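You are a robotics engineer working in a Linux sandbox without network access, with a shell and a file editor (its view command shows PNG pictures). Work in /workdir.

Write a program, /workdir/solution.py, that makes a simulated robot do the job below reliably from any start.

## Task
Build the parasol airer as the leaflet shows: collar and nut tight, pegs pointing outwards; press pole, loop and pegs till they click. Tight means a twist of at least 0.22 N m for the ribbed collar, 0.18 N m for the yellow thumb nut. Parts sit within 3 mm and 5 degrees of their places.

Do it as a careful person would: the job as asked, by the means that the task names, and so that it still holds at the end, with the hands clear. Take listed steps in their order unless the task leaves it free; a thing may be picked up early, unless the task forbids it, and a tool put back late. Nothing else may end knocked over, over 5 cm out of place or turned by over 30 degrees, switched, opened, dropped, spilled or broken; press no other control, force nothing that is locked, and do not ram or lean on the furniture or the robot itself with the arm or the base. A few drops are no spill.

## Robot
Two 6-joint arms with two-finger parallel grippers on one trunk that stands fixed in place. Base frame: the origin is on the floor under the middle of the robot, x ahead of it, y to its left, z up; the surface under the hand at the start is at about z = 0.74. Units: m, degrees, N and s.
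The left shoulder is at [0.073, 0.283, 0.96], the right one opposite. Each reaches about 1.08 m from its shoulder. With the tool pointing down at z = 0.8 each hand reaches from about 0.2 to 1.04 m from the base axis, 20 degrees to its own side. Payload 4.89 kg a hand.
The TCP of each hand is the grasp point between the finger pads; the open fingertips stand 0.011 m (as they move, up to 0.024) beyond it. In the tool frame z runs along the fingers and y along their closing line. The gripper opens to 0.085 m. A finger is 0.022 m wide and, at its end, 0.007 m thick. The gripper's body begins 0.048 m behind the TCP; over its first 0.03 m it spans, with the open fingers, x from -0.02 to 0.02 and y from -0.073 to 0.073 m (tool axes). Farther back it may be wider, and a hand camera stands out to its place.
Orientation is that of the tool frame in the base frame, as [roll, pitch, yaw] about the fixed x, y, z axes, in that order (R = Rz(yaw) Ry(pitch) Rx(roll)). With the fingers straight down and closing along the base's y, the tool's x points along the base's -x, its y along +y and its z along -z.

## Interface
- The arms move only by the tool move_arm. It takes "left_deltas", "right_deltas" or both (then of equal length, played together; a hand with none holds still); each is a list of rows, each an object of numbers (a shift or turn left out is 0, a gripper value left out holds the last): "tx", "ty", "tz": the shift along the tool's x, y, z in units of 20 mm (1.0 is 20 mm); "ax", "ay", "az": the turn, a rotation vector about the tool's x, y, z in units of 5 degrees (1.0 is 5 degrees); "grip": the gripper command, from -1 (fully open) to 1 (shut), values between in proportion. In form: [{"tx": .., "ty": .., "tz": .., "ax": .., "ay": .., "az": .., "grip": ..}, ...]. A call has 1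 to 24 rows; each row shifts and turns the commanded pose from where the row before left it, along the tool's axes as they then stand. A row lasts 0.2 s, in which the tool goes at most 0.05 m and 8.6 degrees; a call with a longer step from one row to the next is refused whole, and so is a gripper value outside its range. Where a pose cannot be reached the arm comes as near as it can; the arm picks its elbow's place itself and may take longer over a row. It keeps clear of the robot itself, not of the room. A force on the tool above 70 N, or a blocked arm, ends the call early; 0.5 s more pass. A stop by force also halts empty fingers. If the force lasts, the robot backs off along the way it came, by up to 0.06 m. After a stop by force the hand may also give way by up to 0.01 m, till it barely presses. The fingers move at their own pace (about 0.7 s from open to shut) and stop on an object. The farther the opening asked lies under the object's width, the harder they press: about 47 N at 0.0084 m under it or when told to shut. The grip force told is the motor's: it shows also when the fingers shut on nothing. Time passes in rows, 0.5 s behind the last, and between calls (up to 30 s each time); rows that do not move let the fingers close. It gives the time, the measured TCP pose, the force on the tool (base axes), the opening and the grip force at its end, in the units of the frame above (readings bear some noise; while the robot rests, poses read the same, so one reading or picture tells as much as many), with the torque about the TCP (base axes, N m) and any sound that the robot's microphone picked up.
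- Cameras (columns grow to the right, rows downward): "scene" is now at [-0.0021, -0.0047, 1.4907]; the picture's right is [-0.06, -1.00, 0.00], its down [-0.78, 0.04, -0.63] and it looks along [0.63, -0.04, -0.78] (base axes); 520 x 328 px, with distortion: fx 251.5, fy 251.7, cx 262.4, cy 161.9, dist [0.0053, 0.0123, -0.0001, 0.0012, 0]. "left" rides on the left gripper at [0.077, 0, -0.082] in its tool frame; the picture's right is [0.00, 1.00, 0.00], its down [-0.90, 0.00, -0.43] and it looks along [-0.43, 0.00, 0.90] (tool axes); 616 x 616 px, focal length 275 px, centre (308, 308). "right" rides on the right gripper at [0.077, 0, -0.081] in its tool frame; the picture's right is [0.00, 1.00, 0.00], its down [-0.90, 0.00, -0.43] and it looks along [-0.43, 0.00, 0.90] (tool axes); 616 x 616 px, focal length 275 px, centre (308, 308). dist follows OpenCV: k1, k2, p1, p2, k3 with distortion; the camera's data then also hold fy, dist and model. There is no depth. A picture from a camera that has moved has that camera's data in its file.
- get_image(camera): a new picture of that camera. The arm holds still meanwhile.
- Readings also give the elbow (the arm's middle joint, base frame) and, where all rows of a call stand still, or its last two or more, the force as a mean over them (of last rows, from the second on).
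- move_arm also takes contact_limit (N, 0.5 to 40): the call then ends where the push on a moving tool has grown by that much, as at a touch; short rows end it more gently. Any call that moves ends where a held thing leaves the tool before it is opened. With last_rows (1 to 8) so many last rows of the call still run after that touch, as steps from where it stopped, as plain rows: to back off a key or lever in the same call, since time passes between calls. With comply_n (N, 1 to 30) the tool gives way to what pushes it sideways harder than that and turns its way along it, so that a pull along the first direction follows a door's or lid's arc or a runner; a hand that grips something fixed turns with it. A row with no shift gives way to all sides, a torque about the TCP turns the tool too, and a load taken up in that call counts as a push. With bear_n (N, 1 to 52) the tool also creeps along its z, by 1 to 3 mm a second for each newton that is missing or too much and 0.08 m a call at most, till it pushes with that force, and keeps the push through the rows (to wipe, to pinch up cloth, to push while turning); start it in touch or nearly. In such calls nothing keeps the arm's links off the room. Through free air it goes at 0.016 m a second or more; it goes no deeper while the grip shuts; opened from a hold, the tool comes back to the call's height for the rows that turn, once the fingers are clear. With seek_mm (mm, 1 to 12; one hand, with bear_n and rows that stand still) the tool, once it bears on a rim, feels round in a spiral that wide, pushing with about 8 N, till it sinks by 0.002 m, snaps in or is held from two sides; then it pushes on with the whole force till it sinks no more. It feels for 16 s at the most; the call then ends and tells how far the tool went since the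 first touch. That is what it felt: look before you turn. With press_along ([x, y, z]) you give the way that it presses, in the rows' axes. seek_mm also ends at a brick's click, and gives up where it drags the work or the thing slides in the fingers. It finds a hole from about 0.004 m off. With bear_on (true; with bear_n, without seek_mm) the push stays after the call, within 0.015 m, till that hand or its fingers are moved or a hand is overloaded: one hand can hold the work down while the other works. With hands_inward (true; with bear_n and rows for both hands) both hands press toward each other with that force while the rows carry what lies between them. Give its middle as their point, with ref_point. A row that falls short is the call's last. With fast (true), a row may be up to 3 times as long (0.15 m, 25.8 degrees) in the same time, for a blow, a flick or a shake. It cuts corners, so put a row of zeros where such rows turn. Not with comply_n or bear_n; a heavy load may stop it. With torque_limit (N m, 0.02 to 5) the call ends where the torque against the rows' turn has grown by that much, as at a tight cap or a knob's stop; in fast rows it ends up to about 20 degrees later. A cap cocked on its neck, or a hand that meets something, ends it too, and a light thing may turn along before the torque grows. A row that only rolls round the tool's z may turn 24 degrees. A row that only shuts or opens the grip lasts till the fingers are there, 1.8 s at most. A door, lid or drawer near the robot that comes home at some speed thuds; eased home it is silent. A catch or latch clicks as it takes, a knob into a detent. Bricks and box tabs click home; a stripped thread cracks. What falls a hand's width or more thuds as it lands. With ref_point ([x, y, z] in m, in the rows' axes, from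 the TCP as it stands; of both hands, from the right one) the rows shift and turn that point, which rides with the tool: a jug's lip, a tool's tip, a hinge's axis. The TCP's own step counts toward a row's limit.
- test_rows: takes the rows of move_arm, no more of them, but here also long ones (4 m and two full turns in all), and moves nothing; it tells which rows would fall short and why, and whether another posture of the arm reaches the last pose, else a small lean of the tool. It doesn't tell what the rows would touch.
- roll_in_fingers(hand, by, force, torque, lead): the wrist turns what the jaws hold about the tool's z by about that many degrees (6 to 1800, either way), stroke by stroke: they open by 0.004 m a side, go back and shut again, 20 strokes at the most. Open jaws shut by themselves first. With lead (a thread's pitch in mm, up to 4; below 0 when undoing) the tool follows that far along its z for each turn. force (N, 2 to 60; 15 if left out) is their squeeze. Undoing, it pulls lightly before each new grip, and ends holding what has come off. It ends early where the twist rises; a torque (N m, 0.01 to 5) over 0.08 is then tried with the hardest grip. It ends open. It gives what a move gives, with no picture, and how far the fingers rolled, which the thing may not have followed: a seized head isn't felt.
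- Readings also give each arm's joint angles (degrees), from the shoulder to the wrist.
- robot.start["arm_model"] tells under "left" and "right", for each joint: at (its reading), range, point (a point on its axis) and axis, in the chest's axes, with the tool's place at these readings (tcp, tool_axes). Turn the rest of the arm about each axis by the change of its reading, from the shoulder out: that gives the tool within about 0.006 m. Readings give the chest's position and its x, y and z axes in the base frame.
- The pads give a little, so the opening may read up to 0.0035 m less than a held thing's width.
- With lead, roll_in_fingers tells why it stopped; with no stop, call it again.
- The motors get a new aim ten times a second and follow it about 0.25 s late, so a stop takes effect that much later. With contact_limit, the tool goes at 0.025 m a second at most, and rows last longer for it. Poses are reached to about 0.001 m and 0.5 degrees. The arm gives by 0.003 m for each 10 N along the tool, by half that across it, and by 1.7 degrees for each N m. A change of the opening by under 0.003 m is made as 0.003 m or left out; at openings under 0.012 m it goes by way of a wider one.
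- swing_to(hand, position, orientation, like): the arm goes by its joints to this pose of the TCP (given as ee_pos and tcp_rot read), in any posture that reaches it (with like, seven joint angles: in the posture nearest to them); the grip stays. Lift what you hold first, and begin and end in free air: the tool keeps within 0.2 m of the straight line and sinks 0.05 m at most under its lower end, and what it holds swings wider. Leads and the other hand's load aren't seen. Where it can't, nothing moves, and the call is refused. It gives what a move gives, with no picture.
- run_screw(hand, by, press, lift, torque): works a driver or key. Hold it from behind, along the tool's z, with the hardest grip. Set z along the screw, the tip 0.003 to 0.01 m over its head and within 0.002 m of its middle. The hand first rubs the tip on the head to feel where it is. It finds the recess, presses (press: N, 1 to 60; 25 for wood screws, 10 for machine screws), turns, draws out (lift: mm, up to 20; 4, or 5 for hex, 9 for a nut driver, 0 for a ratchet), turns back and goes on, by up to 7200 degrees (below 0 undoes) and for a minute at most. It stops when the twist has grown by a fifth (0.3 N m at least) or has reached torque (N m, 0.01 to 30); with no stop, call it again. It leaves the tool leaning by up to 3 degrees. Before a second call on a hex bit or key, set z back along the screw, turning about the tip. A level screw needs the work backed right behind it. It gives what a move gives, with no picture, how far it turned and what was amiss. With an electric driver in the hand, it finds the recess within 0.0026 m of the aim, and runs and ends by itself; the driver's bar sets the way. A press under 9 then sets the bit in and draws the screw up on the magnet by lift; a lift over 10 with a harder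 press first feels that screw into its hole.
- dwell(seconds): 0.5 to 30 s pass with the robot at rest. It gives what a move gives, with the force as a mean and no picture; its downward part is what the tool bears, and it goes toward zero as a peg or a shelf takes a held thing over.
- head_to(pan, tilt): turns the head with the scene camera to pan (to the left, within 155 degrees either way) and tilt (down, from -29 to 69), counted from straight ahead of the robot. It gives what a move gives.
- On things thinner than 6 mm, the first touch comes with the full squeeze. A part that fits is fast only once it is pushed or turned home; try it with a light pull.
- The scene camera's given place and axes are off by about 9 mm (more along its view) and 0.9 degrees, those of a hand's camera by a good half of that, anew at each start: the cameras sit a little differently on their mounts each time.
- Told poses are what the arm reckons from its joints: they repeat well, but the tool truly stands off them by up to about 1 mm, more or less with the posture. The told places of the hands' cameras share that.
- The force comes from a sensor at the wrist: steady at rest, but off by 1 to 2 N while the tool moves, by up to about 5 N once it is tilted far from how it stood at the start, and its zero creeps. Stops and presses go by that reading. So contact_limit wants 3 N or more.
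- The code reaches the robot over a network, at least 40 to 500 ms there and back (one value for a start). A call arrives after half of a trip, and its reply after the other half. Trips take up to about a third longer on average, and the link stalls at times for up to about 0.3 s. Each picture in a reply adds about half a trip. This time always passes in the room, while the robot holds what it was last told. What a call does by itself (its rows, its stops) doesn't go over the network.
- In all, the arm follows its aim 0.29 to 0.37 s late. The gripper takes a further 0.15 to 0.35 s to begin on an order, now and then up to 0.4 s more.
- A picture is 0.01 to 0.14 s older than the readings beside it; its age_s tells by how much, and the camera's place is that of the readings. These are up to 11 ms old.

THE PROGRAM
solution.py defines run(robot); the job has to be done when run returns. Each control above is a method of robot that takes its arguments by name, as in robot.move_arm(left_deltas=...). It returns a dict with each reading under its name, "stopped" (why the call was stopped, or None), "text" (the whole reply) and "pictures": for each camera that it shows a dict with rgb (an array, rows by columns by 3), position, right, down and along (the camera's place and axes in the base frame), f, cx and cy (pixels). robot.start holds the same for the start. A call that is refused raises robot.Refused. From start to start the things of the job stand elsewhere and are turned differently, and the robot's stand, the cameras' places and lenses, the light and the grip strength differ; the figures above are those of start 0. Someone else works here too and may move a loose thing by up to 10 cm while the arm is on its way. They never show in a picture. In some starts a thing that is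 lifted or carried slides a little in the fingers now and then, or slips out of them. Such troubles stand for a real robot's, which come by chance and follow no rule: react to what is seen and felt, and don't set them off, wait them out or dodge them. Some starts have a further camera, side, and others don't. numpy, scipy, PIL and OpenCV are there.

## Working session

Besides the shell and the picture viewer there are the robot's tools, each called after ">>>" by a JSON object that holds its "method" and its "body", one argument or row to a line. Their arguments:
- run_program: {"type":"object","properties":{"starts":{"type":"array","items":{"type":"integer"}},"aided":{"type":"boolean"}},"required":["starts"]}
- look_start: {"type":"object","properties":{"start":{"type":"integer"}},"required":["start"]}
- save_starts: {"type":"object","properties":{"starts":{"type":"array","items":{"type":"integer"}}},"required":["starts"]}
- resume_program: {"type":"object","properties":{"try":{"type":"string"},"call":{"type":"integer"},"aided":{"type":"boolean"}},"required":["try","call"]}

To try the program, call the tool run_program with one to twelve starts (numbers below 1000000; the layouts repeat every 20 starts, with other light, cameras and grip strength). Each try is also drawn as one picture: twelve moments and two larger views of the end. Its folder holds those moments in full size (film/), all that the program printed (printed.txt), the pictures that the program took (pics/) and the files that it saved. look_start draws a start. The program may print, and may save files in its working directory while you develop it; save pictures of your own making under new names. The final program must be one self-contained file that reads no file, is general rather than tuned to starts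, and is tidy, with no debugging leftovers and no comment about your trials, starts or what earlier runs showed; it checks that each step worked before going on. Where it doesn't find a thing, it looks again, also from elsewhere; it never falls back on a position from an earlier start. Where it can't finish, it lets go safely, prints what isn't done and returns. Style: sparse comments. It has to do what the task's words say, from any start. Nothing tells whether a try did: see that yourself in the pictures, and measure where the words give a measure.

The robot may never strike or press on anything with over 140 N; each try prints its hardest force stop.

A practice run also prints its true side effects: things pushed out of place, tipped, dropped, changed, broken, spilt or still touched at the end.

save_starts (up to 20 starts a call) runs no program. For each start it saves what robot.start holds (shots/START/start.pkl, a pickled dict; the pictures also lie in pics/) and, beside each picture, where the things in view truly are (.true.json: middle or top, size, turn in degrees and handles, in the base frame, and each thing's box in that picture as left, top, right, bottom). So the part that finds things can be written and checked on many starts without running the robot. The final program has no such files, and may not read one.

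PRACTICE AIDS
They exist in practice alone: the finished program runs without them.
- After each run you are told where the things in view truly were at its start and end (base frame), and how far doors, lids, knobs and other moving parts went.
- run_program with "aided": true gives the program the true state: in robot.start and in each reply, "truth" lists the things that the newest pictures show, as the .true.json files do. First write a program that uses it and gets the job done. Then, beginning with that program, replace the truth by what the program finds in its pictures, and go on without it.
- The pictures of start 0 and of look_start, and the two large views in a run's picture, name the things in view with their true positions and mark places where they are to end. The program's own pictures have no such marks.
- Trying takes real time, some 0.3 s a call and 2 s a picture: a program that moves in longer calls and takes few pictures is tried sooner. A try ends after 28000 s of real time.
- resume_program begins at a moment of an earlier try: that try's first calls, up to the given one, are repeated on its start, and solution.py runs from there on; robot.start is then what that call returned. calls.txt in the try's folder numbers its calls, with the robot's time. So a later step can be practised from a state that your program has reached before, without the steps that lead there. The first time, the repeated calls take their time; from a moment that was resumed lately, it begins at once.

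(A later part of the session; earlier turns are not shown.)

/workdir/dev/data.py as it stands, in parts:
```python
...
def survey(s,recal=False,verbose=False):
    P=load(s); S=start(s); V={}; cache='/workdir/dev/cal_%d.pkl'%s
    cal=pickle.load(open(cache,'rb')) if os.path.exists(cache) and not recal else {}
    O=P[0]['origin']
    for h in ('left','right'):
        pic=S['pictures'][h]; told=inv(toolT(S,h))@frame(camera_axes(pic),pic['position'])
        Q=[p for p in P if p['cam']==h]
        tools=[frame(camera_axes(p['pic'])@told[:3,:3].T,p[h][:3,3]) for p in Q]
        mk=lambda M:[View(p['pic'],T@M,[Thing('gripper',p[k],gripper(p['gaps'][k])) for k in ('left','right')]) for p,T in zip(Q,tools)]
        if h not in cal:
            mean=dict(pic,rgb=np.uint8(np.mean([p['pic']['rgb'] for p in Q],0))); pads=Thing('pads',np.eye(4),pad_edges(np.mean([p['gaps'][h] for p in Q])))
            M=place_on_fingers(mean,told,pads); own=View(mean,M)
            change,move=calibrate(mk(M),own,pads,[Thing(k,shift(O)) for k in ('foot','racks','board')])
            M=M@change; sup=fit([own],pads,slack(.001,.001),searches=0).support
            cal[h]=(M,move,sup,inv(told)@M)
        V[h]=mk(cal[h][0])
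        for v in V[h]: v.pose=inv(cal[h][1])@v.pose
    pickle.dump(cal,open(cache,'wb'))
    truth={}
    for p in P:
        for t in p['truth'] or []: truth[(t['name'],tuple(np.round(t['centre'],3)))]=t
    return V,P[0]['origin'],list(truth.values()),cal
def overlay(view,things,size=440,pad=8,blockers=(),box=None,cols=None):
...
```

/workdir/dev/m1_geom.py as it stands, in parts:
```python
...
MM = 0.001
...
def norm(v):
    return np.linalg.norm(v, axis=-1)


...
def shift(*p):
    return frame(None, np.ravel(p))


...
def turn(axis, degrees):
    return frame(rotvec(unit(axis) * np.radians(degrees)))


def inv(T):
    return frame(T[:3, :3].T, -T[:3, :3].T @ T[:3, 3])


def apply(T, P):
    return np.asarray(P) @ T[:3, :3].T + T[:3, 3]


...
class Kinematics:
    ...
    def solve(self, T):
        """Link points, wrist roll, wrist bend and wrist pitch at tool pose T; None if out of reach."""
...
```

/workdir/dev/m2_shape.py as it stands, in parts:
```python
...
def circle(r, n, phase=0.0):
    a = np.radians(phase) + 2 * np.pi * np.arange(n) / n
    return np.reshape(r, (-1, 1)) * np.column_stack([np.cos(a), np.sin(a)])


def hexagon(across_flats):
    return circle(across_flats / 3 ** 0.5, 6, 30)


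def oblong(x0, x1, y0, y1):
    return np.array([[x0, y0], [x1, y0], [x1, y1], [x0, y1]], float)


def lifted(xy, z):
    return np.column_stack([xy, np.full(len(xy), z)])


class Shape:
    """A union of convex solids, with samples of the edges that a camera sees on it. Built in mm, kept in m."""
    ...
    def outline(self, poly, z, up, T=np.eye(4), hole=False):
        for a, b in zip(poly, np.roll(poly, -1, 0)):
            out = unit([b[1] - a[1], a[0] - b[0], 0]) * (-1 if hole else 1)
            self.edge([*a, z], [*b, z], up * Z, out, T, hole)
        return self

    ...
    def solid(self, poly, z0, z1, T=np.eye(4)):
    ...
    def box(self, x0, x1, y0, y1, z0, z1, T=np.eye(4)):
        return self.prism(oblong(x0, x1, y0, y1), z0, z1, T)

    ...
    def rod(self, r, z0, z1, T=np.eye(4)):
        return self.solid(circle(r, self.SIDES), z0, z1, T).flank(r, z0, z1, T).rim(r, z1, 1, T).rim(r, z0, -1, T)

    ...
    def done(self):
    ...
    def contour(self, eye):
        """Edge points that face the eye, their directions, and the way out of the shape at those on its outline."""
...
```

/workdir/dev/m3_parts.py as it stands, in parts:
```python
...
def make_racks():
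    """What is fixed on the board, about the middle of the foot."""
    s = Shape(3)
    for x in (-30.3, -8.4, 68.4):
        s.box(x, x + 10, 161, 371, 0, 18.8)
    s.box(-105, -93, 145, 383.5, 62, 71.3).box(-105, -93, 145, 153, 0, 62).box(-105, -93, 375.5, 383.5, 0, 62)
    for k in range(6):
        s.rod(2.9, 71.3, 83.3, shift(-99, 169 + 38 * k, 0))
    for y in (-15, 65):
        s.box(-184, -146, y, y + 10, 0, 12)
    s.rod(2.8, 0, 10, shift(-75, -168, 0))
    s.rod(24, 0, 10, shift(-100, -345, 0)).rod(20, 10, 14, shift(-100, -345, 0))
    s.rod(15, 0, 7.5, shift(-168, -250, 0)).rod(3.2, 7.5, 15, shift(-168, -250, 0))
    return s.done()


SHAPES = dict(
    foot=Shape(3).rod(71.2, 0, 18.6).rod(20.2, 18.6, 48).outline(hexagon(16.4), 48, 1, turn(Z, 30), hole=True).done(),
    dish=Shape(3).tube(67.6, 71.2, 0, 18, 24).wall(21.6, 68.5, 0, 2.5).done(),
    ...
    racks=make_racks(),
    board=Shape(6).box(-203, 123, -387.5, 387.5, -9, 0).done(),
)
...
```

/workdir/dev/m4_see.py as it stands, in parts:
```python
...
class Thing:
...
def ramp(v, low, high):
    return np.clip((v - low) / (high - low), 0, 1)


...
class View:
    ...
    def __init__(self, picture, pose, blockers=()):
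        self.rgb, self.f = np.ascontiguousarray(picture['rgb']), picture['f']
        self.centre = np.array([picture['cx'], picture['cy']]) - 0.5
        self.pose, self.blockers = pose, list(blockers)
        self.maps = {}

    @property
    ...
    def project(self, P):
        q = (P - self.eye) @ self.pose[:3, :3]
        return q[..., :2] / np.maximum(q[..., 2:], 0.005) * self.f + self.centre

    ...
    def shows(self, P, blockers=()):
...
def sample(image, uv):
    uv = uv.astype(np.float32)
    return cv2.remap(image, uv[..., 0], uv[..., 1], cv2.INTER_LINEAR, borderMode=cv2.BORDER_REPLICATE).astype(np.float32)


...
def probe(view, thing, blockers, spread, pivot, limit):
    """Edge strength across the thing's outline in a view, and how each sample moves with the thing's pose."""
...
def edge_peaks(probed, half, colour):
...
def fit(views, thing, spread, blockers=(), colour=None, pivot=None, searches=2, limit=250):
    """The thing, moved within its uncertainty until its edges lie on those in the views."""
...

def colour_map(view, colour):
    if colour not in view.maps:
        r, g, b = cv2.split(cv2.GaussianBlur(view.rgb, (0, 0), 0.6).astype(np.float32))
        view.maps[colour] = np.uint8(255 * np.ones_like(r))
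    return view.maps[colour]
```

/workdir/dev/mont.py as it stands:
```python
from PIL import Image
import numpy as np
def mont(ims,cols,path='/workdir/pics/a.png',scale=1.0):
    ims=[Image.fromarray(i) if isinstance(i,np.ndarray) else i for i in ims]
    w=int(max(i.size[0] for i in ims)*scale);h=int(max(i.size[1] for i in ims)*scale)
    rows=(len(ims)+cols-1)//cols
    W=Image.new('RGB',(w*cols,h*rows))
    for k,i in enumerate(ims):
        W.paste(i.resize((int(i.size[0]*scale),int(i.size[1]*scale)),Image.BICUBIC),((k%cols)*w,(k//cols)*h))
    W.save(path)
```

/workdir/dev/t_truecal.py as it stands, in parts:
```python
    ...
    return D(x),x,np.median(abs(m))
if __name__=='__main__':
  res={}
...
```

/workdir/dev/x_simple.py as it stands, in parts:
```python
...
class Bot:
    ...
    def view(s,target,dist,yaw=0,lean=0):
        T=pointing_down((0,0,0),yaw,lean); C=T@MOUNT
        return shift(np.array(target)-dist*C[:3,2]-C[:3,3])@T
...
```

View /workdir/pics/a.png

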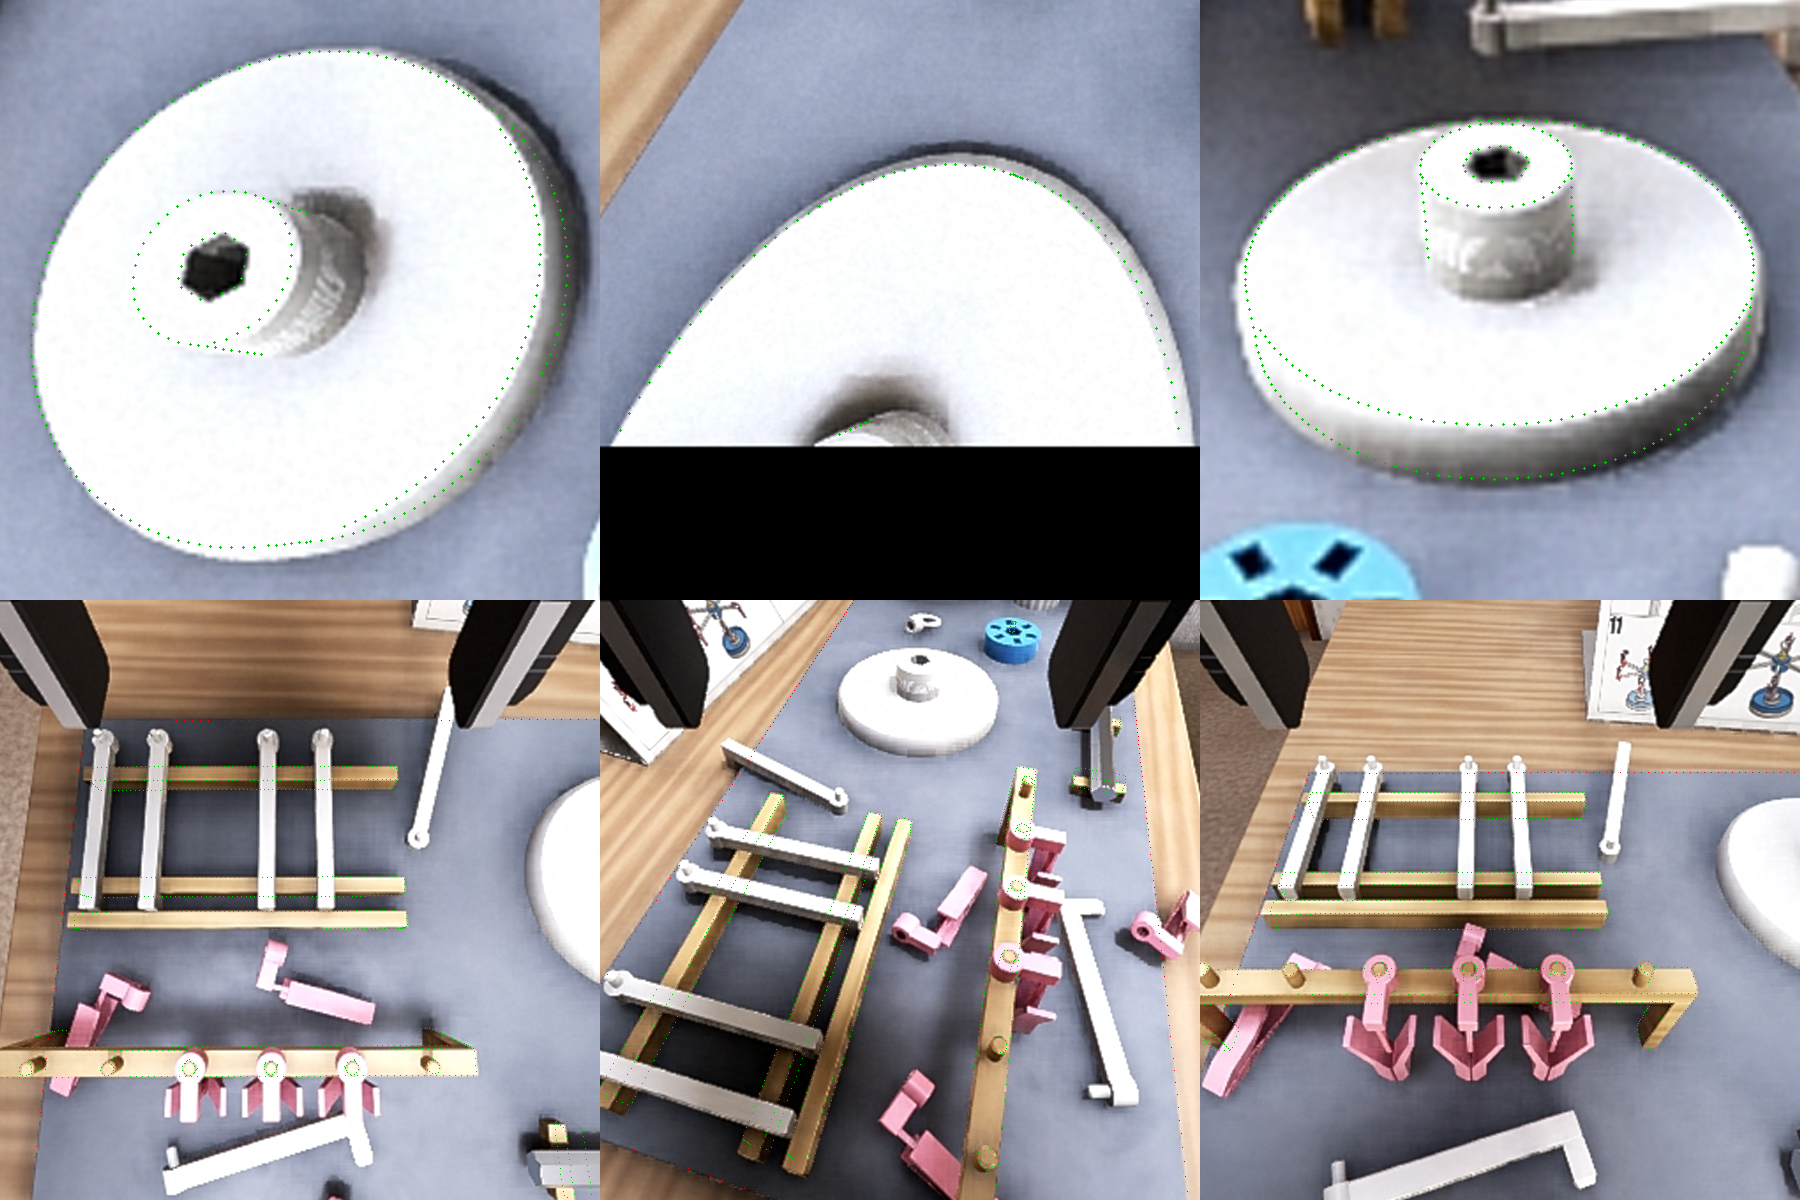

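```bash
cd /workdir/dev; cat > t_dim2.py <<'E'
from data import *
def fitdims(build,dims,cases,free=None,scales=(3,2,1.5,1,.8),posesig=None,colour=None):
    """cases: list of [views, pose, blockers]"""
    keys=[k for k in dims if free is None or k in free]
    d0=np.array([dims[k] for k in keys],float); dv=d0.copy()
    mk=lambda dv:build(**{**dims,**dict(zip(keys,dv))})
    for scale in scales:
        sh=mk(dv); var=[mk(dv+0.04*e) for e in np.eye(len(keys))]; n=len(keys)
        H=np.eye(n)/2**2; g=-(dv-d0)/2**2; sups=[]
        for c in cases:
            views,T,bl=c; th=Thing('x',T,sh)
            if posesig is not None:
                th=fit(views,th,posesig,bl,searches=0,colour=colour); c[1]=T=th.pose; sups.append(th.support)
            Hc=np.zeros((n+6,n+6)); gc=np.zeros(n+6)
            for v in views:
                p=probe(v,th,bl,np.eye(6) if posesig is None else posesig,th.middle,2000)
                if len(p[1])<4: continue
                st,pl=edge_peaks(p,int(scale*3)+3,colour)
                b=np.arange(len(st)),np.argmax(st/(1+(pl/scale)**2),1)
                w=p[5]*st[b]/(1+(pl[b]/scale)**2)**2
                eye=apply(inv(T),v.eye); uv0=v.project(apply(T,sh.contour(eye)[0])); ix=cKDTree(uv0).query(p[1])[1]; P0=sh.contour(eye)[0][ix]
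                J=np.zeros((len(st),n+6))
                if posesig is not None: J[:,n:]=p[4]
                for k,s in enumerate(var):
                    Q,t,_=s.contour(eye); j=cKDTree(Q).query(P0)[1]; dq=Q[j]-P0; dq-=t[j]*np.sum(dq*t[j],1,keepdims=True); dq[norm(dq)>0.1*MM]=0
                    J[:,k]=np.sum((v.project(apply(T,P0+dq))-p[1])*p[2],1)/0.04
                Hc+=J.T@(J*w[:,None]); gc+=J.T@(w*pl[b])
            K=Hc[:n,n:]@np.linalg.inv(Hc[n:,n:]+np.eye(6))
            H+=Hc[:n,:n]-K@Hc[n:,:n]; g+=gc[:n]-K@gc[n:]
        dv=dv+np.linalg.solve(H,g)
    print(build.__name__,{k:round(float(v),2) for k,v in zip(keys,dv)},np.mean(sups) if sups else '')
    return mk(dv)
def told_cases(starts,keep=None):
    out=[]
    for s in starts:
        V,O,truth,cal=survey(s)
        for h in V:
            for v in V[h]: v.pose=cal[h][1]@v.pose
            out.append([V[h],shift(O),[]])
    return out
def foot(R=75,r=70,h=18.6,c=4,rb=20.2,hb=48,af=16.4):
    s=Shape(3).rod(R,0,h-c).rod(r,h-c,h).rod(rb,h,hb).outline(hexagon(af),hb,1,turn(Z,30),hole=True)
    return s.done()
def board(x0=-203,x1=123,y0=-387.5,y1=387.5): return Shape(6).box(x0,x1,y0,y1,-9,0).done()
def racks(a=-30.3,b=-8.4,c=68.4,w=10,y0=161,y1=371,h=18.8,gx0=-105,gx1=-93,gy0=145,gy1=383.5,gz0=62,gz1=71.3,pw=8,py=169,pp=38,pz=83.3,cx0=-184,cx1=-146,cy0=-15,cy1=65,cw=10,ch=12):
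    s = Shape(3)
    for x in (a,b,c): s.box(x, x + w, y0, y1, 0, h)
    s.box(gx0,gx1,gy0,gy1,gz0,gz1).box(gx0,gx1,gy0,gy0+pw, 0, gz0).box(gx0,gx1,gy1-pw,gy1, 0, gz0)
    for k in range(6): s.rod(2.9, gz1, pz, shift((gx0+gx1)/2, py + pp * k, 0))
    for y in (cy0, cy1): s.box(cx0,cx1, y, y + cw, 0, ch)
    return s.done()
import inspect
def defaults(f): return {k:p.default for k,p in inspect.signature(f).parameters.items()}
if __name__=='__main__':
    C=told_cases(range(1,17))
    f=fitdims(foot,defaults(foot),C,scales=(2,1.5,1,.8))
    fitdims(board,defaults(board),C,scales=(3,2,1.5,1))
    r=fitdims(racks,defaults(racks),C[::2],scales=(2,1.5,1,.8))
    V,T,_=C[17]
    mont([overlay(V[k],[Thing('x',T,f)],size=600) for k in (0,3,4)]+[overlay(v,[Thing('x',T,r)],size=600,box=(*v.project(apply(T,np.array([-.165,.02,.01]))),45)) for v in (C[16][0][0],C[16][0][1],V[4])],3)
E
time python3 t_dim2.py
```

```text
foot {'R': 74.97, 'r': 72.47, 'h': 17.13, 'c': 2.76, 'rb': 20.7, 'hb': 46.88, 'af': 15.42} 
board {'x0': -203.41, 'x1': 123.68, 'y0': -388.35, 'y1': 388.38} 
racks {'a': -30.79, 'b': -8.99, 'c': 67.59, 'w': 9.96, 'y0': 162.28, 'y1': 371.37, 'h': 18.76, 'gx0': -105.68, 'gx1': -93.82, 'gy0': 145.41, 'gy1': 383.94, 'gz0': 61.93, 'gz1': 71.14, 'pw': 7.49, 'py': 169.57, 'pp': 38.04, 'pz': 83.65, 'cx0': -184.77, 'cx1': -145.44, 'cy0': -12.01, 'cy1': 68.39, 'cw': 6.45, 'ch': 10.87} 
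real	0m29.906s
user	0m28.592s
sys	0m0.411s
```

View /workdir/pics/a.png

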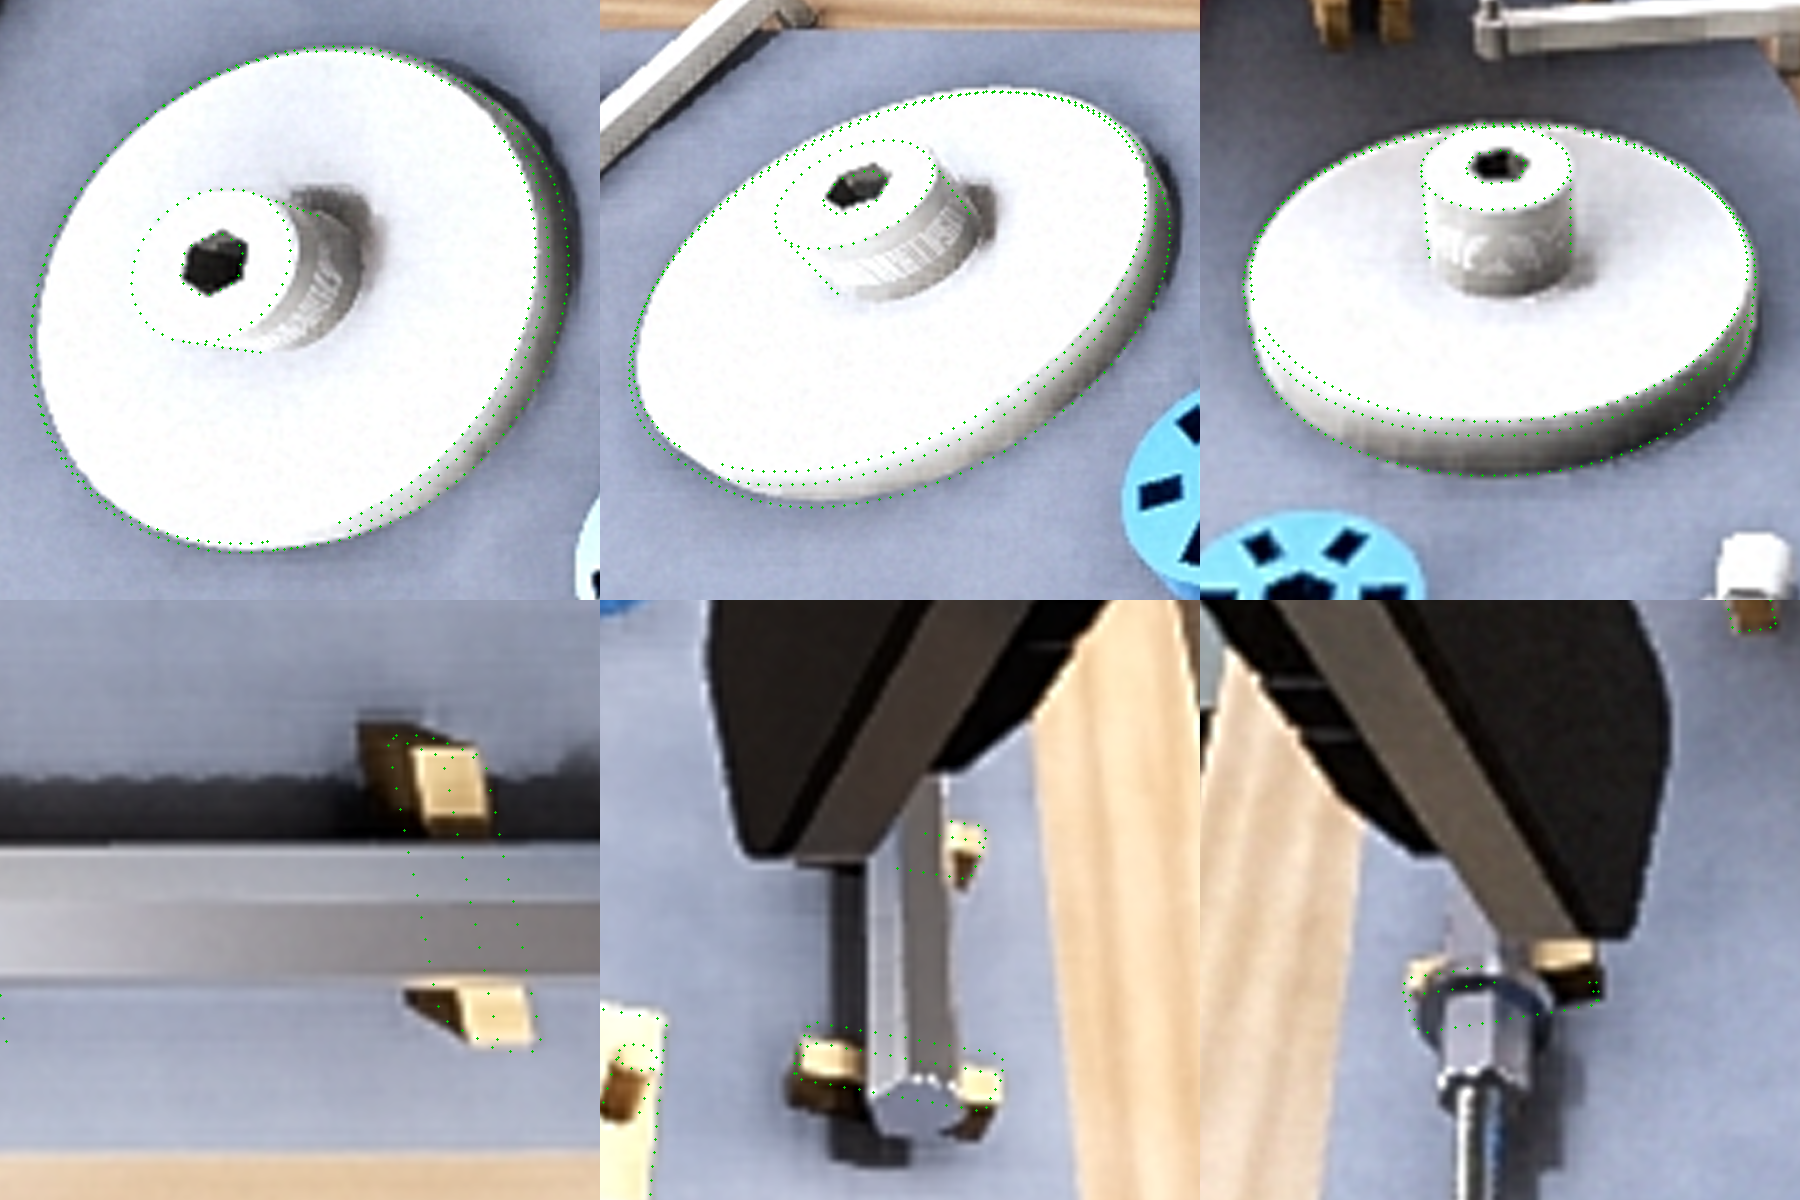

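```bash
cd /workdir/dev; python3 - <<'E'
s=open('m3_parts.py').read()
a=s.index("    for x in (-30.3"); b=s.index("    s.rod(2.8, 0, 10")
s=s[:a]+'''    for x in (-30.8, -9, 67.6):
        s.box(x, x + 10, 162, 371.4, 0, 18.8)
    s.box(-105.7, -93.8, 145.4, 384, 62, 71.2).box(-105.7, -93.8, 145.4, 153, 0, 62).box(-105.7, -93.8, 376.4, 384, 0, 62)
    for k in range(6):
        s.rod(2.9, 71.2, 83.6, shift(-99.7, 169.6 + 38 * k, 0))
    for y, x in itertools.product((-14, 66), (-187, -152)):
        s.solid(oblong(x, x + 9, y, y + 10), 0, 20)
'''+s[b:]
s=s.replace("Shape(3).rod(71.2, 0, 18.6).rod(20.2, 18.6, 48).outline(hexagon(16.4), 48, 1, turn(Z, 30), hole=True).done()","Shape(3).rod(73.6, 0, 17).rod(20.4, 17, 47.4).outline(hexagon(16), 47.4, 1, turn(Z, 30), hole=True).done()")
s=s.replace("box(-203, 123, -387.5, 387.5, -9, 0)","box(-203.4, 123.6, -388.3, 388.3, -9, 0)")
open('m3_parts.py','w').write(s)
E
cat > t_x.py <<'E'
from data import *
def col(v,P):
    P=P[v.shows(P)]
    return np.median(sample(v.rgb,v.project(P)[None])[0],0).astype(int) if len(P) else None
rng=np.random.default_rng(0)
for s in range(1,17):
    V,O,truth,cal=survey(s,True)
    for h in V:
        v=V[h][0]; sg=1 if h=='left' else -1
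        B=O+np.c_[rng.uniform(-.2,.12,500),sg*rng.uniform(0.08,.38,500),np.zeros(500)]
        W=O+np.c_[rng.uniform(.125,.14,200),sg*rng.uniform(0.2,.38,200),np.zeros(200)-.009]
        F=O+lifted(circle(.05,30),.017)
        G=O+np.c_[np.full(30,-.1),np.linspace(.15,.38,30),np.full(30,.071)]
        out=[s,h[0],'board',col(v,B),'wood',col(v,W),'foot',col(v,F)]
        if h=='left':
            A=[np.array(t['centre'])+[x,0,.008] for t in truth if t['name']=='airer arm' and t['tilt']==0 for x in (-.03,0,.03)]
            out+=['gantry',col(v,G),'arm',col(v,np.array(A)) if A else None]
        else:
            for t in truth:
                k={'drip dish':(.045,-.007),'dish gasket':(.025,.002),'clamp disc':(.018,.004),'ribbed collar':(.025,.007)}.get(t['name'])
                if k: out+=[t['name'].split()[-1],col(v,np.array(t['centre'])+lifted(circle(k[0],20),k[1]))]
        print(*out)
E
python3 t_x.py
```

```text
1 l board [191 181 173] wood [133  97  74] foot [255 255 255] gantry [255 254 225] arm [255 253 252]
1 r board [161 166 169] wood [128 100  77] foot [231 232 225] dish [ 95 174 217] gasket [46 43 44] disc [144 208 239] collar [238 240 239]
2 l board [149 157 171] wood [97 87 77] foot [255 255 255] gantry [254 240 212] arm [220 220 223]
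2 r board [129 158 181] wood [107  93  81] foot [244 246 247] dish [ 79 164 224] gasket [32 34 40] disc [117 206 250] collar [253 253 253]
3 l board [146 148 150] wood [79 63 50] foot [232 226 218] gantry [228 207 174] arm [207 202 193]
3 r board [167 198 214] wood [129 112  94] foot [254 255 255] dish [103 206 255] gasket [45 49 53] disc [155 251 254] collar [255 255 255]
4 l board [145 141 147] wood [65 49 41] foot [227 217 213] gantry [233 207 175] arm [213 203 200]
4 r board [141 155 172] wood [97 79 70] foot [249 252 253] dish [ 77 156 217] gasket [37 36 40] disc [122 203 251] collar [255 255 255]
5 l board [162 156 158] wood [83 62 49] foot [228 223 218] gantry [233 220 191] arm [214 206 201]
5 r board [166 160 163] wood [ 66 112 116] foot [238 227 219] dish [ 68 130 175] gasket [44 38 38] disc [143 200 230] collar [239 230 226]
6 l board [153 156 162] wood [71 57 47] foot [245 242 239] gantry [238 222 197] arm [213 210 209]
6 r board [162 181 205] wood [127 102  92] foot [255 255 255] dish [ 95 188 250] gasket [42 43 50] disc [145 233 255] collar [255 255 255]
7 l board [127 124 125] wood [70 50 36] foot [218 215 210] gantry [213 187 140] arm [186 178 168]
7 r board [119 119 129] wood [ 55 101 144] foot [217 209 208] dish [ 56 108 161] gasket [30 25 26] disc [111 176 223] collar [236 236 242]
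8 l board [171 167 172] wood [93 71 57] foot [254 254 254] gantry [255 250 215] arm [234 228 226]
8 r board [155 182 199] wood [125 100  81] foot [255 255 255] dish [ 90 177 240] gasket [42 42 47] disc [140 223 255] collar [255 255 255]
9 l board [155 155 171] wood [80 64 54] foot [255 255 255] gantry [247 229 204] arm [229 225 227]
9 r board [135 159 185] wood [99 77 76] foot [251 253 254] dish [ 79 160 237] gasket [34 33 40] disc [122 208 254] collar [254 255 254]
10 l board [135 131 133] wood [79 62 52] foot [254 253 253] gantry [233 207 170] arm [249 243 241]
10 r board [122 138 150] wood [105  83  64] foot [222 220 217] dish [ 77 148 198] gasket [33 32 33] disc [118 190 228] collar [237 236 234]
11 l board [161 167 178] wood [90 76 62] foot [254 254 255] gantry [252 239 212] arm [250 251 251]
11 r board [138 150 166] wood [91 86 82] foot [237 234 232] dish [ 70 140 196] gasket [35 34 37] disc [121 193 234] collar [243 242 240]
12 l board [141 145 160] wood [78 62 52] foot [227 228 232] gantry [236 218 195] arm [212 213 218]
12 r board [121 137 157] wood [91 78 66] foot [206 208 212] dish [ 69 142 192] gasket [29 29 36] disc [106 175 214] collar [209 211 212]
13 l board [165 160 164] wood [84 67 52] foot [255 254 251] gantry [254 244 207] arm [238 233 226]
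13 r board [156 169 182] wood [122  96  79] foot [254 254 253] dish [ 92 171 226] gasket [43 41 43] disc [145 222 255] collar [255 254 254]
14 l board [181 180 188] wood [82 62 51] foot [255 255 254] gantry [255 252 220] arm [238 233 230]
14 r board [157 165 177] wood [ 65 110 109] foot [253 254 253] dish [ 61 130 193] gasket [41 39 43] disc [132 213 255] collar [254 255 255]
15 l board [152 153 159] wood [90 73 58] foot [242 241 237] gantry [248 231 197] arm [215 214 209]
15 r board [151 159 171] wood [125  95  71] foot [255 255 252] dish [ 92 171 223] gasket [40 37 37] disc [141 220 255] collar [255 255 254]
16 l board [154 150 148] wood [84 66 50] foot [246 241 239] gantry [248 226 193] arm [223 218 214]
16 r board [178 181 181] wood [133 105  78] foot [255 255 255] dish [102 185 236] gasket [45 39 38] disc [154 236 255] collar [255 255 254]
```

```bash
cd /workdir/dev; python3 - <<'E'
s=open('m4_see.py').read()
a=s.index("def colour_map")
s=s[:a]+'''# ---------------------------------------------------------------- colours

def grey_of(view, board):
    """The colour of the grey board in this picture."""
    P = apply(board.pose, board.shape.points[board.shape.skin[:, 5] > 0.9])
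    P = P[view.shows(P)]
    if len(P) > 200:
        pixels = sample(view.rgb, view.project(P)[None])[0]
        level = pixels.mean(1)
        pixels = pixels[(np.ptp(pixels, axis=1) < 0.45 * level) & (level > 60) & (level < 225) & (pixels[:, 0] < 1.15 * pixels[:, 2])]
        if len(pixels) > 100:
            return np.median(pixels, 0)
    return np.array([150.0, 152.0, 160.0])


def colour_map(view, colour):
    """How surely each pixel has this colour, from 0 to 255."""
    if colour not in view.maps:
        raw = cv2.GaussianBlur(view.rgb, (0, 0), 0.6).astype(np.float32)
        gain = np.float32(1 / view.grey)
        clipped = ramp(raw.min(2, keepdims=True), 215, 250)
        r, g, b = cv2.split(raw * (gain * (1 - clipped) + gain.mean() * clipped))
        level = (r + g + b) / 3
        scale = np.maximum(level, 0.45)
        pink = ramp(((r + b) / 2 - g) / scale, 0.015, 0.06) * ramp((r - g) / scale, 0.02, 0.08) * ramp(level, 0.2, 0.3)
        pale = ramp(-np.abs((r - b) / scale - 0.06), -0.24, -0.15) * (1 - pink)
        if colour == 'pink':
            sure = pink
        elif colour == 'blue':
            sure = ramp((b - r) / scale, 0.13, 0.25) * ramp((g - r) / scale, 0.05, 0.15)
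        elif colour == 'yellow':
            sure = ramp((g - b) / scale - np.maximum(r - g, 0) / scale, 0.22, 0.4)
        elif colour == 'black':
            sure = ramp(-level, -0.5, -0.35)
        elif colour == 'white':
            ground = cv2.blur(cv2.morphologyEx(cv2.blur(level, (3, 3)), cv2.MORPH_OPEN, np.ones((27, 27), np.uint8)), (9, 9))
            sure = pale * ramp(level / np.clip(ground, 0.62, 1.1), 1.1, 1.3)
        else:
            ground = cv2.medianBlur(np.uint8(np.clip(level * 100, 0, 255)), 61) / np.float32(100)
            sure = pale * ramp(np.abs(level / np.maximum(ground, 0.5) - 1), 0.08, 0.25)
        view.maps[colour] = np.uint8(255 * sure)
    return view.maps[colour]
'''
s=s.replace("        self.maps = {}\n","        self.maps, self.grey = {}, None\n")
open('m4_see.py','w').write(s)
s=open('data.py').read()
s=s.replace("        for v in V[h]: v.pose=inv(cal[h][1])@v.pose\n","        for v in V[h]: v.pose=inv(cal[h][1])@v.pose; v.grey=grey_of(v,Thing('board',shift(O)))\n")
open('data.py','w').write(s)
E
cat > t_x.py <<'E'
from data import *
ims=[]
for s,h,k in ((1,'left',0),(3,'left',1),(7,'left',4),(13,'left',3),(1,'right',0),(3,'right',4)):
    V,O,truth,cal=survey(s); v=V[h][k]
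    m={c:colour_map(v,c)/255. for c in ('pink','blue','yellow','black','white')}
    im=sum(m[c][...,None]*np.array(k) for c,k in dict(pink=(255,0,128),blue=(0,90,255),yellow=(255,255,0),black=(0,90,0),white=(255,255,255)).items())
    ims+=[np.ascontiguousarray(i[70:440][::-1,::-1]) for i in (v.rgb,np.uint8(np.clip(im,0,255)))]
mont([ims[i] for i in (0,2,4,1,3,5,6,8,10,7,9,11)],3)
E
python3 t_x.py
```

```text
(no output)
```

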